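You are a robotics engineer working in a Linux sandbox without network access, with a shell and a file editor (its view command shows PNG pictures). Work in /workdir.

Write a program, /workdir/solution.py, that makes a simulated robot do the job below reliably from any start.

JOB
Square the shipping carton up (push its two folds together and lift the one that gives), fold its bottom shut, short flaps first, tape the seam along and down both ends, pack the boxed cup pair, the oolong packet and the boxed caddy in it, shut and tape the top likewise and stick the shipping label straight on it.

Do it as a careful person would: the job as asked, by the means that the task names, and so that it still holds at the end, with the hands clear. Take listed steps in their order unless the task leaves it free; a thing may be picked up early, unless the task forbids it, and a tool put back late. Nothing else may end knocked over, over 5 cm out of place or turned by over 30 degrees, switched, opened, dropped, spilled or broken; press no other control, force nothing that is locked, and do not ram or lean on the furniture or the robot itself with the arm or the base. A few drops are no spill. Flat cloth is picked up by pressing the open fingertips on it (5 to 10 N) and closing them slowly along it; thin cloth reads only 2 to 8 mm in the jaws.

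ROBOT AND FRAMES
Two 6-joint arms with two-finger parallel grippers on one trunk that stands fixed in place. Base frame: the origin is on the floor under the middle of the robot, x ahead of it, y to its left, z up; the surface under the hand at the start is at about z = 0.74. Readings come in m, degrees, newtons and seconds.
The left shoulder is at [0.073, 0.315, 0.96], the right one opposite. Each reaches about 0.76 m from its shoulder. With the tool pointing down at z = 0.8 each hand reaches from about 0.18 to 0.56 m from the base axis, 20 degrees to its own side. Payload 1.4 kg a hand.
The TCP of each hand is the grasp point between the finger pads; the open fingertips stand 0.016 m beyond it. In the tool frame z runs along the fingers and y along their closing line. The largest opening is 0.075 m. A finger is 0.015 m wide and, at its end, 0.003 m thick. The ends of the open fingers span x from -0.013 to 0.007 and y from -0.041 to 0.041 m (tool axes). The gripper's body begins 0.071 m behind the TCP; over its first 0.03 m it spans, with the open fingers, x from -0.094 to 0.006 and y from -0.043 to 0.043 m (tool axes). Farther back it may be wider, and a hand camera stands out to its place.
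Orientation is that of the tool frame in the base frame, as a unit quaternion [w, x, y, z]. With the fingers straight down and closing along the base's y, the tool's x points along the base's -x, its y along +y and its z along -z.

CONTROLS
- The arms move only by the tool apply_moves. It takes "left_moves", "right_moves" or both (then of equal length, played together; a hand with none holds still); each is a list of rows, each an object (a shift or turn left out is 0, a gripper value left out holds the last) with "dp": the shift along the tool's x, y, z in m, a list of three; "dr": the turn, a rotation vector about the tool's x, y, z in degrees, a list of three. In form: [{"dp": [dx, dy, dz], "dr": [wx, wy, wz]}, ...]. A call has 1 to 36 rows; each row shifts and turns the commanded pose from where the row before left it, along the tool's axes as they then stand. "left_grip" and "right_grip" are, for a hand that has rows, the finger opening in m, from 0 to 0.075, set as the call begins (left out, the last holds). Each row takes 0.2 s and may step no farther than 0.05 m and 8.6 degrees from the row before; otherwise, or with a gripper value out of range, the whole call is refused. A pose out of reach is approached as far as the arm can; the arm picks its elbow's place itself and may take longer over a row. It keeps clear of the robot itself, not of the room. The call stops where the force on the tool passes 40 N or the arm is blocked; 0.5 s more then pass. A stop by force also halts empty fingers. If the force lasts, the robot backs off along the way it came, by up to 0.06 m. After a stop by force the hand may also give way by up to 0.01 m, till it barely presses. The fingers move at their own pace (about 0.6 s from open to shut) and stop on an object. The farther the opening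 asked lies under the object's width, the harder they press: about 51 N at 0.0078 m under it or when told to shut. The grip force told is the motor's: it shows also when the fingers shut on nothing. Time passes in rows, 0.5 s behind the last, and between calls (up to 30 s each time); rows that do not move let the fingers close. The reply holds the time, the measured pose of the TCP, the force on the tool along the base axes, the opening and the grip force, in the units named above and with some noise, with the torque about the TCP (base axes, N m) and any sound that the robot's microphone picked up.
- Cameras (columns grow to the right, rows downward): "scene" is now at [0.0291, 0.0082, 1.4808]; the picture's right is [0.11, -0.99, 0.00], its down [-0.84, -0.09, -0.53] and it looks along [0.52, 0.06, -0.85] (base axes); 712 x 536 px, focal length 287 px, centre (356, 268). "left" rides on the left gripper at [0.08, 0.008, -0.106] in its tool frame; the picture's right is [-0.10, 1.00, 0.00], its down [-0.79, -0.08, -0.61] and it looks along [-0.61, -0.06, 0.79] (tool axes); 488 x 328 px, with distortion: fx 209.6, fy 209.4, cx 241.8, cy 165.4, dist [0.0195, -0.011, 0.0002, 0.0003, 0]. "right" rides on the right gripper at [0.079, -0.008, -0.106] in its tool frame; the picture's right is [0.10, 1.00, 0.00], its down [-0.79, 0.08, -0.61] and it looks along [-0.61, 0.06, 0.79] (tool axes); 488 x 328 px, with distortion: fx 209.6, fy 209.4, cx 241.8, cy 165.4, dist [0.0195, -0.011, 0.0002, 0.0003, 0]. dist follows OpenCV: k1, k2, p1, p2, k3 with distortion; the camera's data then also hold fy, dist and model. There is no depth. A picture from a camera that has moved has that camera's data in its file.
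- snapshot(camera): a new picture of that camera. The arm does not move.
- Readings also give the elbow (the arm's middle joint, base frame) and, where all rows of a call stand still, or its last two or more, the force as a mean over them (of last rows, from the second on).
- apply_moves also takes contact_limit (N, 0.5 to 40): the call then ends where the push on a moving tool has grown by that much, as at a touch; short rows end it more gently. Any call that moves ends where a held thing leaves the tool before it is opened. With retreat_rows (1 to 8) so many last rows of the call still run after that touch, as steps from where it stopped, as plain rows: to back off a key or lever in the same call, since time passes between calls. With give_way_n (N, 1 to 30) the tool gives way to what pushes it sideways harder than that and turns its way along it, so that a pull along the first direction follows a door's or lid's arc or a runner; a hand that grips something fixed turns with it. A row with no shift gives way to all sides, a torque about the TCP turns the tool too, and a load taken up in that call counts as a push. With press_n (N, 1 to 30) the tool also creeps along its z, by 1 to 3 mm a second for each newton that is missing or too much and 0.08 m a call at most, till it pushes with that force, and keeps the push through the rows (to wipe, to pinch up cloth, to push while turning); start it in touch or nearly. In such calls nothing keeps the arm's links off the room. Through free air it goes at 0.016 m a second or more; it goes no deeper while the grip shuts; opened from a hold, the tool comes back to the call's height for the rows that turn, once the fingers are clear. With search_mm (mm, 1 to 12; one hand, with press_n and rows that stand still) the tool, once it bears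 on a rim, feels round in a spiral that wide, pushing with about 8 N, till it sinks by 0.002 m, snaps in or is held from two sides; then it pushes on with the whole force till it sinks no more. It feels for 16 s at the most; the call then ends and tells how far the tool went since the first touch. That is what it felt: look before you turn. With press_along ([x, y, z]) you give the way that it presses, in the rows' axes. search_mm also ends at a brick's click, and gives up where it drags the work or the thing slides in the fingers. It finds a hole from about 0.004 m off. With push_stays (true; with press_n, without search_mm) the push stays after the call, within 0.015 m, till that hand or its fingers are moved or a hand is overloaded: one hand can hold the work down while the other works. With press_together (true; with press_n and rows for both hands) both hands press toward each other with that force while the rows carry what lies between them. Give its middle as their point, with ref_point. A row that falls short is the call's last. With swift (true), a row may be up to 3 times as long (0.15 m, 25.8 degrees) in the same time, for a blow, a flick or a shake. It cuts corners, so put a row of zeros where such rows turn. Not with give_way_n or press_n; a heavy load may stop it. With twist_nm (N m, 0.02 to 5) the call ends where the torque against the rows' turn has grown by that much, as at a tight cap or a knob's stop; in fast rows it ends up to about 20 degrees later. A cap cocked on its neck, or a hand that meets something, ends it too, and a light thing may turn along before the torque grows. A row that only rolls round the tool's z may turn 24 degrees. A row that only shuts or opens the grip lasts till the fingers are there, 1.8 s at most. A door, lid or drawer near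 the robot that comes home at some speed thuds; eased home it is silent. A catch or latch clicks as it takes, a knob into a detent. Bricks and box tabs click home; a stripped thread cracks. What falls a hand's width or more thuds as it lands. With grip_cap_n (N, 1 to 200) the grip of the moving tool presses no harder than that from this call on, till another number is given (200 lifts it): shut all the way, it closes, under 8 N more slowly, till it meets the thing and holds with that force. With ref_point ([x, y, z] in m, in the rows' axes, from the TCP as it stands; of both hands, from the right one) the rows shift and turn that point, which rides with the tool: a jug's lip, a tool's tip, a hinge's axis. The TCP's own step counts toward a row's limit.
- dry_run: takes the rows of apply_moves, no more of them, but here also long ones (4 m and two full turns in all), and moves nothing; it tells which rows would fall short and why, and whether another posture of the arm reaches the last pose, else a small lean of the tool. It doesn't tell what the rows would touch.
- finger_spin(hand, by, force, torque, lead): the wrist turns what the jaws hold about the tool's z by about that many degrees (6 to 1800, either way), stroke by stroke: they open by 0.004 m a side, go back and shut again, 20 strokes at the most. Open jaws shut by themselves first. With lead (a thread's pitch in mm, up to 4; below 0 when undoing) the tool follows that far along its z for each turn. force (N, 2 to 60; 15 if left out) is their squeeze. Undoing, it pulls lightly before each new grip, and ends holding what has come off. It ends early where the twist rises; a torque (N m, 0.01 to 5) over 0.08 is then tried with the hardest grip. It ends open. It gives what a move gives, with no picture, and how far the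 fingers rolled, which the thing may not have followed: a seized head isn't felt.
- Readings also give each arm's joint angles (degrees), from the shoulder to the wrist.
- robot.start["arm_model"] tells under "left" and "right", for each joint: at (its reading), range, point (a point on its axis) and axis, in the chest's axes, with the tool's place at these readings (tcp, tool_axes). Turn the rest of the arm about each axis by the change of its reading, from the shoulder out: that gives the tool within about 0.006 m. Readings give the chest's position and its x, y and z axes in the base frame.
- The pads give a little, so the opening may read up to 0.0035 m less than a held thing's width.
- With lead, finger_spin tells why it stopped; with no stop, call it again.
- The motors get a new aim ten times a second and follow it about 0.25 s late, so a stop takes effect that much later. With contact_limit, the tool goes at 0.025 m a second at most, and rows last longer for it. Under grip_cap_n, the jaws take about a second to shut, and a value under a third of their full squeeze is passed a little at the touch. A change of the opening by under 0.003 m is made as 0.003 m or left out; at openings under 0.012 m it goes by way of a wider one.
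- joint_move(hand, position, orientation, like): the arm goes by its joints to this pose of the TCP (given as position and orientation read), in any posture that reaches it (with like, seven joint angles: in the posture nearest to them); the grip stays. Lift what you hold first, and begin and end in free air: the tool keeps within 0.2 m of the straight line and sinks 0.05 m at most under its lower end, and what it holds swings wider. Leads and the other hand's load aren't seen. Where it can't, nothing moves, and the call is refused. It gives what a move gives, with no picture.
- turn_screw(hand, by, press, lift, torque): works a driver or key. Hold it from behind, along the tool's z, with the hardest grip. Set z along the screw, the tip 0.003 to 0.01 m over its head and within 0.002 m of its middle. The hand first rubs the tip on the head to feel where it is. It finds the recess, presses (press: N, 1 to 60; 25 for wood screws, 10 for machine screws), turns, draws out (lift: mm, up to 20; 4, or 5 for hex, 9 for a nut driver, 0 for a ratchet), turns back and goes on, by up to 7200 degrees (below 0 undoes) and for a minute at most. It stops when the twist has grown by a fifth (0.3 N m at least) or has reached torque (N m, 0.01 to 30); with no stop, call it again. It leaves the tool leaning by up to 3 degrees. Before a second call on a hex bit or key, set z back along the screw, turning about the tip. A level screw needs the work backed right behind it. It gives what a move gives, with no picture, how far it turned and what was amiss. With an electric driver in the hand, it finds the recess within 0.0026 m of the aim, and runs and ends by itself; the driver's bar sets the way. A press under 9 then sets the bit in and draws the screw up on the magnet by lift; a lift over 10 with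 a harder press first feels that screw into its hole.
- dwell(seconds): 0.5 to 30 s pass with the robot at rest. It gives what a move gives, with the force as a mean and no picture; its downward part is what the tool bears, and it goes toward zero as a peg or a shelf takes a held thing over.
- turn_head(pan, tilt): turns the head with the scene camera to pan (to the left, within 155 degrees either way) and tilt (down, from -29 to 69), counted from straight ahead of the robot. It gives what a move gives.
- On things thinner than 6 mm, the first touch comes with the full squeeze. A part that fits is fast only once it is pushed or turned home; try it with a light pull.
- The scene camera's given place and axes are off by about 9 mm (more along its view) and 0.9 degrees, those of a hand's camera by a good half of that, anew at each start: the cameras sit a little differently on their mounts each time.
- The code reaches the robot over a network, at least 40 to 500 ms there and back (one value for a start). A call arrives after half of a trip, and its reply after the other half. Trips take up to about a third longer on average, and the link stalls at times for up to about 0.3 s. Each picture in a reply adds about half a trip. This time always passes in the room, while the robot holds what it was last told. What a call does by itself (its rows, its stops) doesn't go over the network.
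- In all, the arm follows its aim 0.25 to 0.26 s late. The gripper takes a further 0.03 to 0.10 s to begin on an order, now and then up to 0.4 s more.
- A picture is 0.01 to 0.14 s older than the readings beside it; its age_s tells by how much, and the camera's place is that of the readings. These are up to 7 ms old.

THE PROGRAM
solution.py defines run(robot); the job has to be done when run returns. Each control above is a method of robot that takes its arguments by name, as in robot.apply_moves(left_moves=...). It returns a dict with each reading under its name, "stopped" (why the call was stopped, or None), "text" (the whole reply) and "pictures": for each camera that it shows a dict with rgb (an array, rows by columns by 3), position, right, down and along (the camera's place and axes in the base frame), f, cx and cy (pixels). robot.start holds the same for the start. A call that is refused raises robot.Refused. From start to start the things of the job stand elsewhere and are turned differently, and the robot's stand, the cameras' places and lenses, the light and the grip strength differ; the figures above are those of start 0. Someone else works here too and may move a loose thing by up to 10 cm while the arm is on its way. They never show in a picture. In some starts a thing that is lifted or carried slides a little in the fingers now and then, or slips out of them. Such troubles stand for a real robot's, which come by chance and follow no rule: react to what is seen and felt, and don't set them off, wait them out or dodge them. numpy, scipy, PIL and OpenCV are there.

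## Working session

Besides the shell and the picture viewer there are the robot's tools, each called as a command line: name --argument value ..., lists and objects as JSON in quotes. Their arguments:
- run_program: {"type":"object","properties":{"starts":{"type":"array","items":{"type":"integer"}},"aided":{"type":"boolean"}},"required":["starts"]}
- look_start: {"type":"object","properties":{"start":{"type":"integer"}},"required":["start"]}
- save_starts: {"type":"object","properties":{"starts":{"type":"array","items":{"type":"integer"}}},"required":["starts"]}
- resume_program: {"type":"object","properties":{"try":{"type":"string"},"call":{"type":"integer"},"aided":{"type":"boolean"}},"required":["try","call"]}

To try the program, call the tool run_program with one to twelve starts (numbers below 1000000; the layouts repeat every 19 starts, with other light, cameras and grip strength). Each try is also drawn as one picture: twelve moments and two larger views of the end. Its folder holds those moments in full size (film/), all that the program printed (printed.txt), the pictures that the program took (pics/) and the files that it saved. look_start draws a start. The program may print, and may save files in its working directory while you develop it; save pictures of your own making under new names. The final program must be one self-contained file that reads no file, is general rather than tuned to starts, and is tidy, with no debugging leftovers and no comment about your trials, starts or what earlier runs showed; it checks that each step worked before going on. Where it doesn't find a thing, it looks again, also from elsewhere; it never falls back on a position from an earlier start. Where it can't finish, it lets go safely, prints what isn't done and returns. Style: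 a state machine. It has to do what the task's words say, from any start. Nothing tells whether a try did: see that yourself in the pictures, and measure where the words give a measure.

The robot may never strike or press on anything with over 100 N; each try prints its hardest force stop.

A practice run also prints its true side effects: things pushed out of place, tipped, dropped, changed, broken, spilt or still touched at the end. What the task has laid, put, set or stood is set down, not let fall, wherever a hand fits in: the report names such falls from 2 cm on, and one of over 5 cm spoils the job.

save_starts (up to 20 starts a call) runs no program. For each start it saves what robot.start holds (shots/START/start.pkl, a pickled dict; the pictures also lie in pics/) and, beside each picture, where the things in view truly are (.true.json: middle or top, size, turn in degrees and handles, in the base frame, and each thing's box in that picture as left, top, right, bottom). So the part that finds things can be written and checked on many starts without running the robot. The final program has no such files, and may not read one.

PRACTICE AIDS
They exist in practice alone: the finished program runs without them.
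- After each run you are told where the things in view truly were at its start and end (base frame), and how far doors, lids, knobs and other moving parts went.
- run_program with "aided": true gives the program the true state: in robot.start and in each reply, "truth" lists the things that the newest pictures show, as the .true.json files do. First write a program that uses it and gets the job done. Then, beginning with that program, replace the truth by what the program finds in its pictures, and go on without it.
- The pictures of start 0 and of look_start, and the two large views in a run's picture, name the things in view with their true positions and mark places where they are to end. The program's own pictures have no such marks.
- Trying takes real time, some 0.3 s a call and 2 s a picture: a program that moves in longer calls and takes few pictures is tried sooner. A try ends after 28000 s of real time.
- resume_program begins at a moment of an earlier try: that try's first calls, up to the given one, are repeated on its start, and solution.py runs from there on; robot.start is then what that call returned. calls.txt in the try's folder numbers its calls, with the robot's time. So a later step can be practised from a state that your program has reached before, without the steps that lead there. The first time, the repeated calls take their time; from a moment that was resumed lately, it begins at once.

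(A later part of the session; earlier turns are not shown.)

```bash
cd /workdir; cat src/p6* src/p7*
```

```text
# ---------------------------------------------------------------- hand poses for the work
# Most are given in the carton's deck frame: y along the seam to the left, x away from the robot, z up,
# with the origin in the middle at the height of the upper short flaps' hinges.

HINGE = Carton.WALL - Carton.BOARD             # from the carton's middle to those hinges
END = Carton.U + Carton.BOARD                  # from its middle to the outside of an end wall
LID = .0053                                    # from those hinges to the top of the shut carton
# the height of the carton's middle after 0 to 3 quarter turns: lying, bottom up, lying, upright
MIDDLE = TABLE + vec(.0735, .12, .0735, .0505)


def mirrored(x, y, z):
    """A vector for the left hand, and its mirror image for the right."""
    return {h: vec(x, SIDE[h] * y, z) for h in HANDS}


def pressing(arm, F, lift=0.):
    """Fingertips on the flat carton, whose middle is at F."""
    place = F[0] + F[1] @ (-.02, .11 * arm.side, .004 + lift)
    way = heading(place - arm.base[0])
    return arm.nearest(lambda turn, tilt: tips(place, pointing(way + turn, 8 + tilt)), (6, 3))


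def clamping(arm, F, out=0., lift=0., splay=22):
    """Fingertips against an end wall from above, to slide the standing carton."""
    s = arm.side
    tilt = np.interp(-s * heading(F[1][:, 0]), (-60, 0, 60), (0, 20, 38))
    return arm.nearest(lambda i, j: on(F, tips((0, s * (END + .001 + out), lift - .025),
                                               Ry(-tilt - i) @ Rx(-s * (splay + j)) @ DOWN)), (3, 1))


SPLAY, SPIN = 60, (-60, 44)                    # fingers 60 degrees from upright spin this far for a quarter turn


def spinning(hand, F, spin, out=0., lift=0.):
    """Fingertips against an end wall at F; the carton rolls with them as the hands spin."""
    s = SIDE[hand]
    return on(F, tips((0, s * (END + out), lift), Ry(-20) @ Rx(-s * SPLAY) @ DOWN @ Rz(-s * spin)))


def stop_pose(wall, lift=0., out=0.):
    """The left fingertips on the table at the left fold; wall is the frame of the long wall that lies on the table."""
    return on(wall, tips((0, Carton.U + .002 + out, .0022 + lift), Rx(-48) @ DOWN))


def at_fold(wall, angle, radius, point, lift=0.):
    """A point of the right hand at the fold that rises; far from the robot, the hand also leans forward."""
    lean = 22 * ramp(wall[0][0], .36, .46) * ramp(angle, 45, 120)
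    return on(wall, tips((0, -Carton.U - radius * cos(angle), Carton.BOARD + radius * sin(angle) + lift),
                         Ry(-lean) @ Rx(np.interp(angle, (25, 70, 108, 130), (54, 42, 42, 30))) @ DOWN, point))


def nudging(wall, angle, out=0., lift=0.):
    """The upper edge of the shut fingertips at that fold."""
    return at_fold(wall, angle, 2 * Carton.V + out, TIP + (0, .003, 0), lift)


def fork(wall, angle, back=0.):
    """The fold between the open fingers."""
    return at_fold(wall, angle, 2 * Carton.V + .004, vec(-.003, 0, np.interp(angle, (90, 118), (.004, .008)) + back))


def end_on(hand, roll, dip, forward):
    """The tool pointing in along the seam, its camera below and rolled toward the robot."""
    s = SIDE[hand]
    z = Rz(s * forward) @ Rx(s * dip) @ (0, -s, 0)
    camera = -vec(sin(roll), 0, cos(roll))
    x = unit(camera - z * (camera @ z))
    return np.column_stack([x, np.cross(z, x), z])


def blade(hand, x, y, z, roll=15, width=0., back=.04):
    """The straight edge of the lower finger, some way back from its tip, on a short flap."""
    R = end_on(hand, roll, 20, 5)
    return tips((x, SIDE[hand] * y, z), R, vec(.006, -np.sign(R[2, 1]) * (width / 2 + .003 + .2 * back), .016 - back))


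def on_flap(side, bend, y, radius, off):
    """A point just outside the far (1) or near (-1) long flap."""
    return side * (.072 - radius * sin(bend) + off * cos(bend)), y, .004 + radius * cos(bend) + off * sin(bend) / 2


def near_flap(hand, bend):
    s = SIDE[hand]
    return tips(on_flap(-1, bend, -s * .01, .056, .004), Ry(-35) @ Rx(-s * 25) @ DOWN)


def far_flap(hand, bend, y=.06):
    return tips(on_flap(1, bend, SIDE[hand] * y, .06, np.interp(bend, (0, 50), (.014, .006))), end_on(hand, 40, 25, 10),
                vec(.004, 0, .016))


# The gun is held from the far side for taping; the wrist reaches that grip only if the gun lies turned to the right.
TAPING_GRIP = vec(-.197, .033, -.006), Ry(-10) @ Rz(180) @ DOWN
UPRIGHT = vec([0, 0, -1], [0, -1, 0], [-1, 0, 0])


def roller(y, z, lean=0):
    """The gun's pose with its roller in the plane of the seam, and its handle leaning to the left."""
    return vec(0, y, z), Rx(-lean) @ UPRIGHT


def bridging(z):
    """The open left fingers across the seam."""
    return tips((0, .055, z), pointing(-90, 38))


def holding_down(z):
    """The left fingertips on the far flap, beside the gun's way."""
    return tips((.054, 0, z), pointing(-143, 55))


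def from_above(good, turn, tilt, aside=0., rise=.002):
    """A grip on a good, in its frame; it may be set aside toward the camera."""
    return vec(-aside * cos(turn), -aside * sin(turn), good.fixed_parts[0][:, 2].max() + rise), pointing(turn, tilt)


def pinching(azimuth, pitch):
    """Fingers that close up and down, with the camera on their left."""
    return Rz(azimuth) @ Ry(pitch) @ vec([0, 0, 1], [1, 0, 0], [0, 1, 0])


LABEL_X = -.036


def laying(angle, y=0., z=0.):
    """The right hand with the label, whose free end rests on the carton."""
    return tips((LABEL_X, .05 - .087 * cos(angle) + y, LID + .002 + .087 * sin(angle) + z), pinching(90, 28))


def rubbing(y, z):
    return tips((LABEL_X, y, LID + z), pointing(-90, 25))


# For each good: its place along the seam and above the carton's floor; the hand's azimuth, tilt and shift along it.
PACKING = {'boxed cup pair': (.04, 0, -90, -10, .017), 'oolong packet': (.04, .038, -90, -10, 0),
           'boxed caddy': (-.063, 0, 90, -12, 0)}

# ---------------------------------------------------------------- planning
# A plan is judged by its needs.  Each is a dict of poses by hand that the arms must take at once, a thing that their
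# links must then keep clear of, an array of balls that must be free, or a number.  Its ease is 0 if it only just
# works and 1 if it has good margins.

EASIEST = 1.3
SITES = [(x, y) for x in np.arange(.3, .56, .015) for y in np.arange(-.2, .19, .015)]


def carton_pose(site, turns):
    return on(raised(site, MIDDLE[turns]), (np.zeros(3), Ry(90 * turns - 90)))


def packing_grips(name, good):
    """The grips that leave room for the hand inside the carton."""
    return [from_above(good, turn, *PACKING[name][3:], .005) for turn in range(0, 360, 90 if name == 'boxed caddy' else 180)]


def plain_grips(name, thing):
    """Grips by which a thing can be moved over the table, each with a cost."""
    if name == 'tape gun':
        return [(.004 * abs(tilt - 15) + 2 * abs(along + .22), (vec(along, .033, -.006), pointing(0, tilt)))
                for tilt in range(-25, 36, 10) for along in (-.228, -.21, -.195)]
    return [(.004 * abs(tilt), from_above(thing, turn, tilt)) for tilt in range(-18, 55, 9)
            for turn in range(0, 360, 90 if name == 'boxed caddy' else 180)]


class Planner:
    """Chooses places and poses that the arms reach well and without touching anything."""

    def __init__(self, eyes, bench):
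        self.arms, self.eyes, self.bench = eyes.arms, eyes, bench

    def moment(self, poses, room, width, work):
        """The ease of poses that the arms take at once, and the balls that cover the arms then."""
        ease, groups = 9, []
        for h, pose in poses.items():
            q, margin = self.arms[h].ik(pose)
            if margin < 0:
                return margin / 6, []
            groups.append(np.vstack(self.arms[h].ball_groups(q, width)))
            ease = min(ease, margin / 6, room.gap(groups[-1]) / .02, BODY.gap(groups[-1][5:]) / .012)
            if work:
                ease = min(ease, work.gap(groups[-1][:11]) / .01)
        if len(groups) == 2:
            ease = min(ease, ball_gap(groups[0][:11], groups[1]) / .015, ball_gap(groups[0], groups[1][:11]) / .015)
        return ease, groups

    def judge(self, needs, room, width=.03, floor=-9):
        """The ease of a plan (or of as much of it as shows it to be below floor), and the space that it takes."""
        least, space, work = EASIEST, [], None
        for need in needs:
            if isinstance(need, Thing):
                work = Room(need.boxes())
                continue
            if isinstance(need, dict):
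                (ease, balls), work = self.moment(need, room, width, work), None
            elif isinstance(need, np.ndarray):
                ease, balls = min(room.gap(need), BODY.gap(need)) / .015, [need]
            else:
                ease, balls = need, []
            least, space = min(least, ease, .7 + .3 * ease), space + balls
            if least <= floor:
                break
        return least, np.vstack(space or [np.zeros((0, 4))])

    def choose(self, options, needs, room, width=.03, penalty=None):
        """The best of the options (cost, choice), and its ease."""
        best = -9, None, -9
        for cost, choice in sorted(options, key=lambda option: option[0]):
            if EASIEST - cost <= best[0]:
                break
            ease, space = self.judge(needs(choice), room, width, best[0] + cost)
            worth = ease - cost - (penalty(space) if penalty and ease - cost > best[0] else 0)
            if worth > best[0]:
                best = worth, choice, ease
        return best[1:]

    def footing(self, points):
        """How safely points lie over the table."""
        return self.bench.inside[cells(points)].min() / .02

    def in_the_way(self, space):
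        """The goods on the table that lie in some space."""
        return [name for name in GOODS if self.bench.things[name] and Room(self.bench.things[name].boxes()).gap(space) < .02]

    def site(self, needs, here, yaws):
        """The best place for the carton: near where it is, and with a heading early in yaws."""
        options = [(.1 + .03 * k + .7 * math.hypot(x - here[0][0], y - here[0][1]), frame(x, y, yaw))
                   for k, yaw in enumerate(yaws) for x, y in SITES]
        return self.choose(options, needs, self.bench.room('carton', *GOODS), penalty=lambda space: .1 * len(self.in_the_way(space)))

    def grip(self, hand, name, grips, *places):
        """The best of some grips (cost, grip) on a thing where it lies and at further places."""
        def needs(grip):
            return ({hand: raised(on(F, grip), lift)} for F in (self.bench.things[name].pose, *places) for lift in (0, .06))

        return self.choose(grips, needs, self.bench.room(name), .075 if name in GOODS else .05)

    def parking(self, name, keep_free):
        """A grip on a good, and a place for it from which it can be packed."""
        good, room = self.bench.things[name], self.bench.room(name)
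        grip, _ = self.grip('left', name, plain_grips(name, good))
        dots, packing = good.dots(), packing_grips(name, good)

        def needs(F):
            body = placed(F, dots)
            yield self.footing(body) - 1
            yield (ball_gap(vec((*F[0], 0)), keep_free) - np.linalg.norm(dots, axis=1).max()) / .025
            yield body + (0, 0, 0, .01)
            yield from ({'left': raised(on(F, grip), lift)} for lift in (0, .06))
            yield max(self.judge([{'left': raised(on(F, g), lift)} for lift in (0, .06)], room, .075)[0] for g in packing)

        options = [(.3 * math.hypot(x - .33, y - .5), frame(x, y, yaw, good.pose[0][2])) for x in np.arange(.24, .55, .025)
                   for y in np.arange(.1, .56, .025) for yaw in range(0, 360, 30)]
        place, ease = self.choose(options, needs, room, .075)
        if ease < -.3:
            raise Setback(f'there is no room to set the {name} down')
        return grip, place

    def gun_rest(self):
        """A place far to the right where the gun can be taken by the taping grip."""
        gun, room = self.bench.things['tape gun'], self.bench.room('tape gun')
        grip, _ = self.grip('right', 'tape gun', plain_grips('tape gun', gun))
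        dots = gun.dots()

        def needs(F):
            yield self.footing(on(F, frame(-.115, .045, 0))[0][None]) - 1
            yield from ({'right': raised(on(F, g), lift)} for g in (TAPING_GRIP, grip) for lift in (0, .07))
            yield placed(F, dots)

        handles = [frame(x, y, yaw, gun.pose[0][2]) for x in np.arange(.24, .5, .015) for y in np.arange(-.45, -.1, .015)
                   for yaw in range(-85, -35, 7)]
        rests = [on(F, frame(-TAPING_GRIP[0][0], -TAPING_GRIP[0][1], 0)) for F in handles]
        rest, ease = self.choose([(3 * (placed(F, dots)[:, 1].max() + .4), F) for F in rests], needs, room, .05)
        if ease < -.3:
            raise Setback('there is no room to take the tape gun')
        return rest

    def viewpoint(self, hand, target, azimuth, elevation=30, distance=.28, **beside):
        """A pose from which a hand's camera sees a target from about the given direction, beside the other hand."""
        options = [(.012 * abs(turn) + .015 * abs(rise) + 2 * abs(further) + .002 * abs(roll),
                    (Rz(azimuth + turn) @ Ry(-elevation - rise) @ (distance + further, 0, 0), roll))
                   for turn in range(-60, 61, 15) for rise in range(-10, 41, 10) for further in (-.04, 0, .05)
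                   for roll in (-60, -30, 0, 30, 60)]

        def pose_of(choice):
            return on(looking(target + choice[0], target, choice[1], 12), inverse(self.eyes.mount[hand]))

        def needs(choice):
            yield {hand: pose_of(choice)}
            for h, pose in beside.items():
                yield ball_gap(*[self.arms[k].balls(self.arms[k].ik(p)[0]) for k, p in ((h, pose), (hand, pose_of(choice)))]) / .03

        return pose_of(self.choose(options, needs, self.bench.room() + [TABLE_TOP], .08)[0])
```

```bash
cd /workdir; cat src/p8*
```

```text
# ---------------------------------------------------------------- looking and handling

FOOTPRINT = vec(*itertools.product((-.075, .075), (-.1, .1), (0,), (0,)))
IN_THE_AIR = .9                                # the height of the carton's middle while it is rolled over
SWEEP = vec(*[(.141 * cos(a), y, .141 * sin(a), 0) for a in range(0, 360, 15) for y in (-.1, -.035, .035, .1)])
UPWARD = vec(0, 0, 1)


class Worker:
    """Keeps track of the things of the job, and moves them about."""

    def __init__(self, robot):
        self.arms = Arms(robot)
        self.eyes = Eyes(robot, self.arms)
        self.bench = self.plan = None
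        self.turns = 0                         # quarter turns that the carton has been rolled
        self.held = {}                         # by hand: a thing, and the tool's pose in its frame

    @property
    def carton(self):
        return self.bench.things['carton']

    @property
    def site(self):
        return frame(*self.carton.pose[0][:2], self.carton.yaw)

    def deck(self, site=None, turns=None):
        return raised(site or self.site, MIDDLE[turns or self.turns] + HINGE)

    def expect(self, pose, shape=None):
        self.bench.things['carton'] = self.carton.at(pose, shape)

    def travel(self, goals, grip=None):
        self.arms.travel(goals, self.bench.room(), grip)

    def park(self, *hands):
        self.arms.park(self.bench.room(), hands or HANDS)

    # ---- looking

    def views(self, *hands):
        return [self.eyes.look(name) for name in ('scene', *hands)]

    def watch(self, target, elevation=30, azimuth=120):
        """Views of a place from the head and from both sides."""
        poses = {}
        for h in HANDS:
            poses[h] = self.plan.viewpoint(h, target, self.carton.yaw + azimuth * SIDE[h], elevation, **poses)
        self.travel(poses)
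        return self.views(*HANDS)

    def others(self, name):
        return self.bench.others(name) + [self.in_hand(h) for h in self.held if self.held[h][0].name != name]

    def see(self, name, views, doubt=1):
        """Measure a thing where it is expected.  False if the views show that it is not there."""
        thing = self.bench.things[name]
        found = fit(thing, views, doubt * thing.on_table(10, 5), self.others(name), .018 * doubt)
        if found.seen >= 20 and found.match >= .45:
            self.bench.things[name] = found
        return found.seen < 20 or found.match >= .45

    def find(self, name):
        """Search for a thing, from the head and then from either hand."""
        thing = self.bench.things[name]
        for camera in ('scene', *HANDS):
            if camera in HANDS:
                self.travel({camera: self.plan.viewpoint(camera, thing.pose[0], 150 * SIDE[camera], 55, .35)})
            view = self.eyes.look(camera)
            found = None if name == 'carton' else self.bench.search(name, view)
            if found := found or find_near(thing, view, self.others(name)):
                self.bench.things[name] = found
            if camera in HANDS:
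                self.park(camera)
            if found:
                return
        raise Setback(f'the {name} is nowhere to be seen')

    def look_round(self):
        """With the arms drawn back, see where all loose things are."""
        self.park()
        views = self.views()
        for name in ('carton', 'tape gun', *GOODS):
            if self.bench.things[name] and not self.see(name, views):
                self.find(name)

    def approach(self, name, poses_of, grip):
        """Bring hands near a thing, and make sure that it is still there."""
        self.travel(poses_of(), grip)
        before = self.bench.things[name].pose[0]
        if not self.see(name, self.views(*grip)) or np.linalg.norm(self.bench.things[name].pose[0] - before) > .018:
            raise Mishap(f'the {name} is not where it was')
        self.arms.go(poses_of())
        self.arms.settle(*grip)

    # ---- things in one hand

    def in_hand(self, hand):
        thing, grip = self.held[hand]
        return thing.at(on(self.arms[hand].pose, inverse(grip)))

    def hold(self, hand, thing, grip):
        self.held[hand], self.arms[hand].load = (thing, grip), placed(inverse(grip), thing.dots())

    def let_go(self, hand, pose):
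        thing, _ = self.held.pop(hand)
        self.bench.things[thing.name] = thing.at(pose)
        self.arms[hand].load, self.arms[hand].weight, self.arms[hand].point = None, 0., TIP

    def check_hold(self, hand, *cameras):
        """Make sure that a hand still holds its thing, and measure how."""
        (thing, grip), arm = self.held[hand], self.arms[hand]
        if arm.width < .008:
            now = self.in_hand(hand)
            self.let_go(hand, frame(*now.pose[0][:2], now.yaw, thing.pose[0][2]))
            raise Mishap(f'the {thing.name} is not in the hand')
        views = self.views(hand, *cameras)
        carried = Thing(thing.name, thing.tint, arm.pose, thing.at(inverse(grip)).solids())
        found = fit(carried, views, vec(5, 2, 5, 2, 5, 2), () if thing.name in GOODS else self.others(thing.name), .012)
        if found.seen >= 20 and found.match >= .45:
            self.hold(hand, thing, on(grip, on(inverse(found.pose), arm.pose)))

    def take(self, hand, name, grip):
        arms, things, soft = self.arms, self.bench.things, name in GOODS
        self.approach(name, lambda: {hand: raised(on(things[name].pose, grip), .055)}, {hand: .075 if soft else .05})
        thing, pose = things[name], on(things[name].pose, grip)
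        if not arms.move(hand, pose, step=.01):
            raise Setback(f'the hand was stopped over the {name}')
        arms.settle(hand)
        arms.move(hand, grip=0, rows=5, grip_cap_n=15 if soft else 200)
        self.hold(hand, thing, on(inverse(thing.pose), arms[hand].pose))
        things[name], arms[hand].weight = None, 1 if soft else 4.5
        arms.move(hand, raised(pose, .03))
        self.check_hold(hand)

    def put(self, hand, place, lift=.03):
        """Set the held thing down at a place."""
        arms, thing = self.arms, self.held[hand][0]
        self.travel({hand: raised(on(place, self.held[hand][1]), lift)})
        self.check_hold(hand)
        pose = on(place, self.held[hand][1])
        arms.move(hand, raised(pose, .02))
        arms.settle(hand)
        arms.move(hand, pose, step=.005)
        self.let_go(hand, place)
        arms.move(hand, grip=min(.075, arms[hand].width + (.014 if thing.name in GOODS else .03)), rows=3)
        arms.move(hand, raised(pose, .06))
        self.see(thing.name, self.views(hand))

    def move_gun(self, place):
        grip, _ = self.plan.grip('right', 'tape gun', plain_grips('tape gun', None), place)
        self.take('right', 'tape gun', grip)
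        self.put('right', place)

    def move_aside(self, name, keep_free):
        grip, place = self.plan.parking(name, keep_free)
        self.take('left', name, grip)
        self.put('left', place)

    def clear(self, needs):
        """Move the goods out of the space that a plan takes."""
        _, space = self.plan.judge(needs, self.bench.room('carton', *GOODS))
        for name in self.plan.in_the_way(space):
            self.move_aside(name, space)

    # ---- the carton in both hands

    def holds(self, site, out=0., lift=0.):
        """Where the fingertips take the carton to slide it."""
        if self.carton.flat:
            return {h: pressing(self.arms[h], raised(site, TABLE + .004), lift) for h in HANDS}
        standing_open = self.carton.shape[1 if self.turns == 1 else 5] < 45
        return {h: clamping(self.arms[h], self.deck(site), out, lift, 35 if standing_open else 22) for h in HANDS}

    def sliding(self, needs):
        """Some needs, with those of sliding the carton to where they are met."""
        here, dots = self.site, placed(on(inverse(self.site), self.carton.pose), self.carton.dots())

        def with_slide(site):
            yield self.plan.footing(placed(site, FOOTPRINT))
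            yield from needs(site)
            for F in blend(here, site, 2)[::-1]:
                yield placed(F, dots)
                yield self.holds(F)
            yield self.holds(site, .02, .02)
        return with_slide

    def slide(self, site):
        arms, flat = self.arms, self.carton.flat

        def pushes(F, force):
            return {h: -force * UPWARD if flat else F[1] @ (0, -SIDE[h] * force, 0) for h in HANDS}

        self.approach('carton', lambda: self.holds(self.site, .02, .02), dict.fromkeys(HANDS, 0))
        here, stance = self.site, on(inverse(self.site), self.carton.pose)
        arms.go(self.holds(here), step=.007)
        arms.stay(push=pushes(here, 5))
        way = blend(here, site, steps(here, site, .06, 15))
        for F in way:
            arms.go(self.holds(F), push=pushes(F, 5), hold=int(F is way[-1]))
        if flat:
            lag = {h: (arms[h].aim[0] - arms[h].pose[0]) * (1, 1, 0) for h in HANDS}
            arms.go({h: shifted(arms[h].aim, np.clip(lag[h], -.015, .015)) for h in HANDS}, rows=3)
        arms.go(self.holds(site), rows=2, push=pushes(site, 0))
        arms.go(self.holds(site, .02, .02), self.holds(site, .03, .05))
        self.expect(on(site, stance))

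    def prepare(self, needs, yaws):
        """Bring the carton to a place where some needs are met, with one of some headings, and clear that place."""
        for enough in (.8, .4, .2, .1, -9):
            self.look_round()
            ease = self.plan.judge(needs(self.site), self.bench.room('carton', *GOODS))[0]
            if min(abs(self.carton.yaw - yaw) for yaw in yaws) > 9 or self.plan.footing(placed(self.site, FOOTPRINT)) < -1:
                ease = -9
            if ease >= enough:
                break
            site, best = self.plan.site(self.sliding(needs), self.site, yaws)
            if best < ease + .2:
                break
            self.clear(itertools.chain(self.sliding(needs)(site), [self.holds(self.site, .02, .02)]))
            self.slide(site)
        if ease < -.5:
            raise Setback('there is no room for this work')
        self.clear(needs(self.site))

    def spindle(self, site, height, spin, out=0.):
        return {h: spinning(h, raised(site, height), spin, out) for h in HANDS}

    def gripping(self, site):
        """The needs of taking the carton up to roll it."""
        return [self.spindle(site, MIDDLE[self.turns], SPIN[0], out) for out in (0, .025)]

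    def rolling(self, site):
        """The needs of a quarter turn in the air that ends at a site."""
        yield self.plan.footing(placed(site, FOOTPRINT))
        yield placed(raised(site, IN_THE_AIR), SWEEP)
        yield from (self.spindle(site, IN_THE_AIR, spin) for spin in (*SPIN, -10))
        yield from (self.spindle(site, MIDDLE[self.turns + 1], SPIN[1], out) for out in (0, .025))

    def roll(self, then, yaws):
        """Give the carton a quarter turn about its length, and set it down where it suits the needs that come next."""
        arms = self.arms
        self.prepare(self.gripping, (0, 10, -10, 20, -20))
        site, ease = self.plan.site(lambda F: itertools.chain(self.rolling(F), then(F)), self.site, yaws)
        if ease < .5:
            site, _ = self.plan.site(self.rolling, self.site, (0, 10, -10))
        self.clear(self.rolling(site))

        def pushes(F, force):
            return {h: F[1] @ (0, -SIDE[h] * force, 0) for h in HANDS}

        low, high = MIDDLE[self.turns:self.turns + 2]
        self.approach('carton', lambda: self.spindle(self.site, low, SPIN[0], .022), dict.fromkeys(HANDS, 0))
        here = self.site
        arms.go(self.spindle(here, low, SPIN[0]), step=.007)
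        arms.stay(push=pushes(here, 7))
        arms.go(self.spindle(here, low + .025, SPIN[0]), self.spindle(site, IN_THE_AIR, SPIN[0]), push=pushes(site, 7))
        arms.go(*[self.spindle(site, IN_THE_AIR, spin) for spin in np.linspace(*SPIN, 7)[1:]])
        arms.go(self.spindle(site, high, SPIN[1]), step=.008)
        arms.stay(push=pushes(site, 0))
        arms.go(self.spindle(site, high, SPIN[1], .03))
        self.turns += 1
        self.expect(carton_pose(site, self.turns))
        if not self.see('carton', self.watch(self.carton.pose[0]), 1.5):
            self.turns -= 1
            self.expect(carton_pose(site, self.turns))
            raise Setback('the carton has not rolled over')
```

```bash
cd /workdir; sed -n 1,260p src/p9*
```

```text
# ---------------------------------------------------------------- the job

# The roller's way for taping: place along the seam, height, lean of the gun, push along the seam and downward, step.
TAIL = -.044
TAPE_ON = ((-.1145, TAIL, 0, 0, 0, .006), (-.1145, TAIL, 0, 5, 0, .006), (-.1145, -.018, 0, 4.5, 0, .006),
           (-.1145, .003, 0, 2.5, 0, .005), (-.11, .016, 0, 1, 0, .005), (-.09, .022, 0, 0, 0, .005),
           (-.088, .0175, 0, 0, 7, .006), (-.05, .0175, 2, 0, 8, .008), (-.015, .0175, 5, 0, 8, .008))
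TAPE_OFF = ((.02, .0175, 18, 0, 7, .008), (.05, .0175, 30, 0, 7, .008), (.08, .0175, 42, 0, 7, .008),
            (.105, .0175, 48, 0, 3, .005), (.12, .014, 50, 0, 1, .005), (.128, -.002, 52, 0, 0, .005),
            (.1145, -.008, 54, -4, 0, .006), (.1145, -.028, 54, -4.5, 0, .006), (.1145, TAIL, 54, -4.5, 0, .006))


class Job(Worker):
    """The state machine.  Each state is a method that returns the next state, or raises Setback to be tried again."""

    TRIES = 4
    STEPS = {'survey': 'finding the things', 'square': 'squaring the carton', 'fold_bottom': 'folding the bottom',
             'tape_bottom': 'taping the bottom', 'pack': 'packing', 'fold_top': 'folding the top',
             'tape_top': 'taping the top', 'label': 'labelling', 'tidy': 'putting the tape gun back'}

    def __init__(self, robot):
        super().__init__(robot)
        self.state, self.setbacks = 'survey', collections.Counter()
        self.gun_home = self.gun_rest = None
        self.packed = {}

    def run(self):
        while self.state != 'done':
            try:
                self.state = getattr(self, self.state)()
            except (Setback, self.arms.robot.Refused) as trouble:
                print(f'{self.STEPS[self.state]}: {trouble}')
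                self.setbacks[self.state] += getattr(trouble, 'weight', 1)
                self.back_off()
                if self.setbacks[self.state] >= self.TRIES:
                    print('not done:', ', '.join(list(self.STEPS.values())[list(self.STEPS).index(self.state):]))
                    return
        print('the carton is packed, taped and labelled')

    def back_off(self):
        """Stop pushing, draw the hands back, and set down what they hold."""
        arms = self.arms
        for h in HANDS:
            with contextlib.suppress(Setback):
                place, R = arms[h].aim
                arms.move(h, push=np.zeros(3), rows=2)
                arms.move(h, (place - .02 * R[:, 2] + .04 * UPWARD, R))
        for h, (thing, _) in list(self.held.items()):
            with contextlib.suppress(Setback):
                self.put(h, thing.pose)
        if self.bench:
            with contextlib.suppress(Setback):
                self.park()

    def survey(self):
        self.bench = Bench(self.eyes, *self.eyes.calibrate())
        self.plan = Planner(self.eyes, self.bench)
        self.gun_home, self.gun_rest = self.bench.things['tape gun'].pose, self.plan.gun_rest()
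        return 'square'

    def stage_gun(self):
        """Lay the gun where it leaves room for the carton and can be taken for taping."""
        self.look_round()
        (place, R), (rest, rest_R) = self.bench.things['tape gun'].pose, self.gun_rest
        if np.linalg.norm(place - rest) > .03 or abs(heading((R.T @ rest_R)[:, 0])) > 10:
            self.move_gun(self.gun_rest)

    # ---- squaring

    def lower_wall(self, site):
        return on(site, frame(0, Carton.V * cos(self.carton.shape[0]), 0, TABLE))

    def squaring(self, site):
        wall = self.lower_wall(site)
        yield {'left': stop_pose(wall, .02, .008), 'right': nudging(wall, 2, .012)}
        yield {'left': stop_pose(wall), 'right': fork(wall, 90)}
        yield {'right': fork(wall, 140)}
        yield from (self.spindle(wall, MIDDLE[0] - TABLE, SPIN[0], out) for out in (0, .025))
        yield placed(wall, vec(*itertools.product((-.12, 0, .12), (.1, .2), (.08,), (0,))))

    def square(self):
        self.stage_gun()
        if self.carton.shape[0] < 80:
            if self.carton.flat:
                self.prepare(self.squaring, (0, 8, -8, 16))
                self.raise_walls(self.pop_open(), 60)
            else:
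                self.raise_walls(self.take_fold(), self.carton.shape[0])
            if not self.see('carton', self.watch(self.carton.pose[0]), 2):
                self.find('carton')
        if not 80 <= self.carton.shape[0] < 102:
            raise Setback('the carton is not square')
        return 'fold_bottom'

    def squeeze(self, wall, angle, right, force, **how):
        """Bring the right hand to a pose, while both hands push the folds toward each other."""
        push = force * wall[1] @ unit((0, Carton.U + Carton.V * cos(angle), -Carton.V * sin(angle)))
        self.arms.go({'left': stop_pose(wall), 'right': right}, rows=3,
                     push={'left': (*-push[:2] * max(0, 1 - 3 / force), -8), 'right': push}, **how)

    def meet_folds(self, higher):
        """Set the left fingertips on the table at the flat carton, and push it against them with the right ones.

        The carton only gives if it is pushed at the height of its creases, and it rocks if the right fold is pushed down.
        Gives the frame of the lower long wall as each hand has felt it.
        """
        arms = self.arms

        def beside(lift):
            wall = self.lower_wall(self.site)
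            return {'left': stop_pose(wall, lift, .004), 'right': nudging(wall, 2, .012, lift + higher)}

        def felt(hand, pose):
            return shifted(wall, arms[hand].pose[0] - pose[0])

        self.approach('carton', lambda: beside(.025), dict.fromkeys(HANDS, 0))
        wall = self.lower_wall(self.site)
        arms.go(beside(0), step=.006)
        arms.move('left', rows=3, push=-7 * UPWARD)
        gap, off = (arms['left'].pose[0] - stop_pose(wall)[0]) @ wall[1][:, 1], np.zeros(3)
        for attempt in range(4):
            if attempt:
                arms.move('right', shifted(nudging(wall, 2, .012, higher), -off))
            arms.move('right', shifted(nudging(wall, 2, .002, higher), -off), step=.0025)
            error = arms['right'].pose[0] - nudging(wall, 2, .002, higher)[0]
            off += error
            if abs(error[2]) < .001:
                break
        pose = shifted(nudging(wall, 2, -gap - .001, higher), -off)
        arms.move('right', pose, step=.002)
        arms.go({'left': arms['left'].aim, 'right': pose}, rows=4, push={'left': wall[1] @ (0, -3, -7), 'right': wall[1] @ (0, 6, .5)})
        return {'left': felt('left', stop_pose(wall)), 'right': felt('right', nudging(wall, 2))}

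    def pop_open(self):
        """Squeeze the flat carton's folds and lift the right one.  Gives the frame of the wall that stays on the table."""
        arms, felt = self.arms, self.meet_folds((.002, .0005, .0035)[round(self.setbacks['square']) % 3])
        if np.linalg.norm(felt['left'][0] - felt['right'][0]) > .016:
            raise Setback('the fingertips have missed the folds')

        def span():
            return np.linalg.norm(np.subtract(*[arms[h].pose[0] + arms[h].pose[1] @ TIP for h in HANDS]))

        def lift(*stages):
            for angle, force in stages:
                self.squeeze(felt['left'], angle, nudging(felt['right'], angle), force)

        lift((8, 10))
        flat = span()
        lift((8, 14), (9, 17), (14, 14), (22, 12), (32, 10))
        if not .006 < flat - span() < .026:
            lift((20, 6), (8, 4), (2, 2))
            raise Setback('the carton has not opened')
        lift((45, 6), (60, 4))
        return felt['left']

    def take_fold(self):
        """Take a half open carton by its folds.  Gives the frame of the wall that lies on the table."""
        def beside(back):
            wall, angle = self.lower_wall(self.site), self.carton.shape[0]
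            return {'left': stop_pose(wall, back / 2, .004), 'right': fork(wall, angle, back)}

        self.approach('carton', lambda: beside(.04), {'left': 0, 'right': .035})
        self.arms.go(beside(0), step=.007)
        return self.lower_wall(self.site)

    def raise_walls(self, wall, start):
        """With the upper fold between the right fingers, bend the walls beyond square and ease them back."""
        arms = self.arms
        for angle, force in ((45, 6), (60, 4), (75, 3), (90, 3), (110, 2)):
            if angle > start:
                self.squeeze(wall, angle, fork(wall, angle), force, grip={'right': .035})
        arms.go({'left': stop_pose(wall, .012, .029), 'right': fork(wall, 118)}, push={'left': np.zeros(3), 'right': -5 * UPWARD})
        arms.move('left', stop_pose(wall, .03, .115), step=.025)
        arms.move('right', *[fork(wall, a) for a in np.linspace(118, 136 + 3 * self.setbacks['square'], 5)], push=-3 * UPWARD)
        arms.move('right', *[fork(wall, a) for a in np.linspace(130, 88, 6)], push=np.zeros(3))
        arms.move('right', fork(wall, 88, .05))
        self.expect(carton_pose(frame(*wall[0][:2], heading(wall[1][:, 0])), 0), [88] + [0] * 8)

    # ---- folding

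    def folding(self, site):
        turns = 3 if self.carton.taped else 1
        deck, (first, second) = self.deck(site, turns), HANDS if turns == 1 else HANDS[::-1]
        for poses in ({first: blade(first, -.022, .14, .058, 10, .075, 0), second: blade(second, -.018, .14, .058, 15, 0, 0)},
                      {first: blade(first, -.022, .1, 0, 15, .075), second: blade(second, .034, .1, 0)},
                      {first: blade(first, -.022, .1, 0, 66, .024)}, {first: near_flap(first, 5)},
                      {first: near_flap(first, 91), second: far_flap(second, -15, .13)}, {second: far_flap(second, 86)}):
            yield {h: on(deck, pose) for h, pose in poses.items()}
        yield placed(deck, FOOTPRINT + (0, 0, Carton.FLAP, .01))

    def fold_bottom(self):
        if self.turns == 0:
            self.roll(self.folding, (0, 8, -8))
        self.fold_flaps(*HANDS)
        return 'tape_bottom'

    def fold_top(self):
        self.fold_flaps(*HANDS[::-1])
        return 'tape_top'

    def bend_flaps(self, left, right, far, near):
        end = self.turns // 2
        self.bench.things['carton'] = self.carton.folded(end, left, right, *((near, far) if end else (far, near)))

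    def fold_flaps(self, first, second):
        """Fold both short flaps in, then the near long flap, then the far one."""
        arms = self.arms
        self.prepare(self.folding, (0, 8, -8))

        def blades(y, z, roll=10, back=0.):
            return {first: on(self.deck(), blade(first, -.022, y, z, roll, .075, back)),
                    second: on(self.deck(), blade(second, -.018, y, z, 15, 0, back))}

        self.approach('carton', lambda: blades(.135, .058), {first: .075, second: 0})
        deck = self.deck()
        arms.go(blades(.1, .058), blades(.075, .054), blades(.055, .037), step=.01,
                push={h: deck[1] @ v for h, v in mirrored(0, -2, -1).items()})
        arms.go(blades(.052, .012), blades(.1, 0, 15, .04), step=.01, push=dict.fromkeys(HANDS, -8 * UPWARD))

        # The second hand changes to the far side of its flap, to make room for the near long flap.
        for places, push in ((((-.018, .06, .035, 0), (.008, .075, .055, 0), (.034, .07, .052, 0)), 0),
                             (((.034, .055, .03, 0), (.034, .1, 0, .04)), -8)):
            arms.move(second, *[on(deck, blade(second, x, y, z, back=back)) for x, y, z, back in places], push=push * UPWARD)

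        # The first hand rolls, so that its upper finger leans the near long flap over its short flap, and leaves.
        for roll, width in ((30, .067), (45, .05), (58, .034), (66, .024)):
            arms.move(first, on(deck, blade(first, -.022, .1, 0, roll, width)), rows=3, grip=width)
        arms.wait(4)
        arms.go({first: on(deck, blade(first, -.027, .1, .003, 35, .07)), second: arms[second].aim}, rows=3, grip={first: .07},
                push={first: np.zeros(3), second: -12 * UPWARD})
        arms.move(first, *[on(deck, blade(first, -.027, y, z, 30, .07)) for y, z in ((.12, .02), (.165, .045))])
        self.bend_flaps(95, 95, 0, 27)

        arms.travel({first: on(deck, near_flap(first, 0))}, self.bench.room(), {first: 0})
        arms.settle(first)
        self.push_flap(first, -1, lambda bend: on(deck, near_flap(first, bend)), 25, 76)
        away = [shifted(arms[second].aim, deck[1] @ (x, SIDE[second] * y, z)) for x, y, z in ((.005, .01, .03), (.01, .07, .07))]
        arms.move(second, *away, push=np.zeros(3))
        arms.move(first, on(deck, near_flap(first, 91)), step=.01, push=-12 * UPWARD)
        self.bend_flaps(90, 90, 0, 90)

        self.see('carton', self.views(second))
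        deck = self.deck()
        arms.move(second, *[on(deck, far_flap(second, -15, y)) for y in (.13, .06)], step=.02)
        arms.settle(second)
        self.push_flap(second, 1, lambda bend: on(deck, far_flap(second, bend)), 0, 86)
        arms.wait(8)
        arms.go(*[{first: on(deck, near_flap(first, bend)), second: on(deck, far_flap(second, bend))} for bend in (70, 45, 30)],
                push=dict.fromkeys(HANDS, np.zeros(3)))
        arms.go({h: shifted(arms[h].aim, deck[1] @ v) for h, v in mirrored(0, .08, .03).items()}, step=.025)
        self.bend_flaps(88, 88, 52, 52)
        if not self.see('carton', self.watch(deck[0])):
            raise Setback('the flaps are not folded in')

    def push_flap(self, hand, side, pose_at, bend, end):
        """Push the near (-1) or far (1) long flap in, no harder than needed, while the other hand holds the carton."""
        arms, other, axes = self.arms, OTHER[hand], self.deck()[1]
        arms.move(hand, pose_at(bend), step=.008)
        anchor, force, aim, bends = arms[other].pose[0], 6, bend, np.arange(-10, 100, 2.)
```

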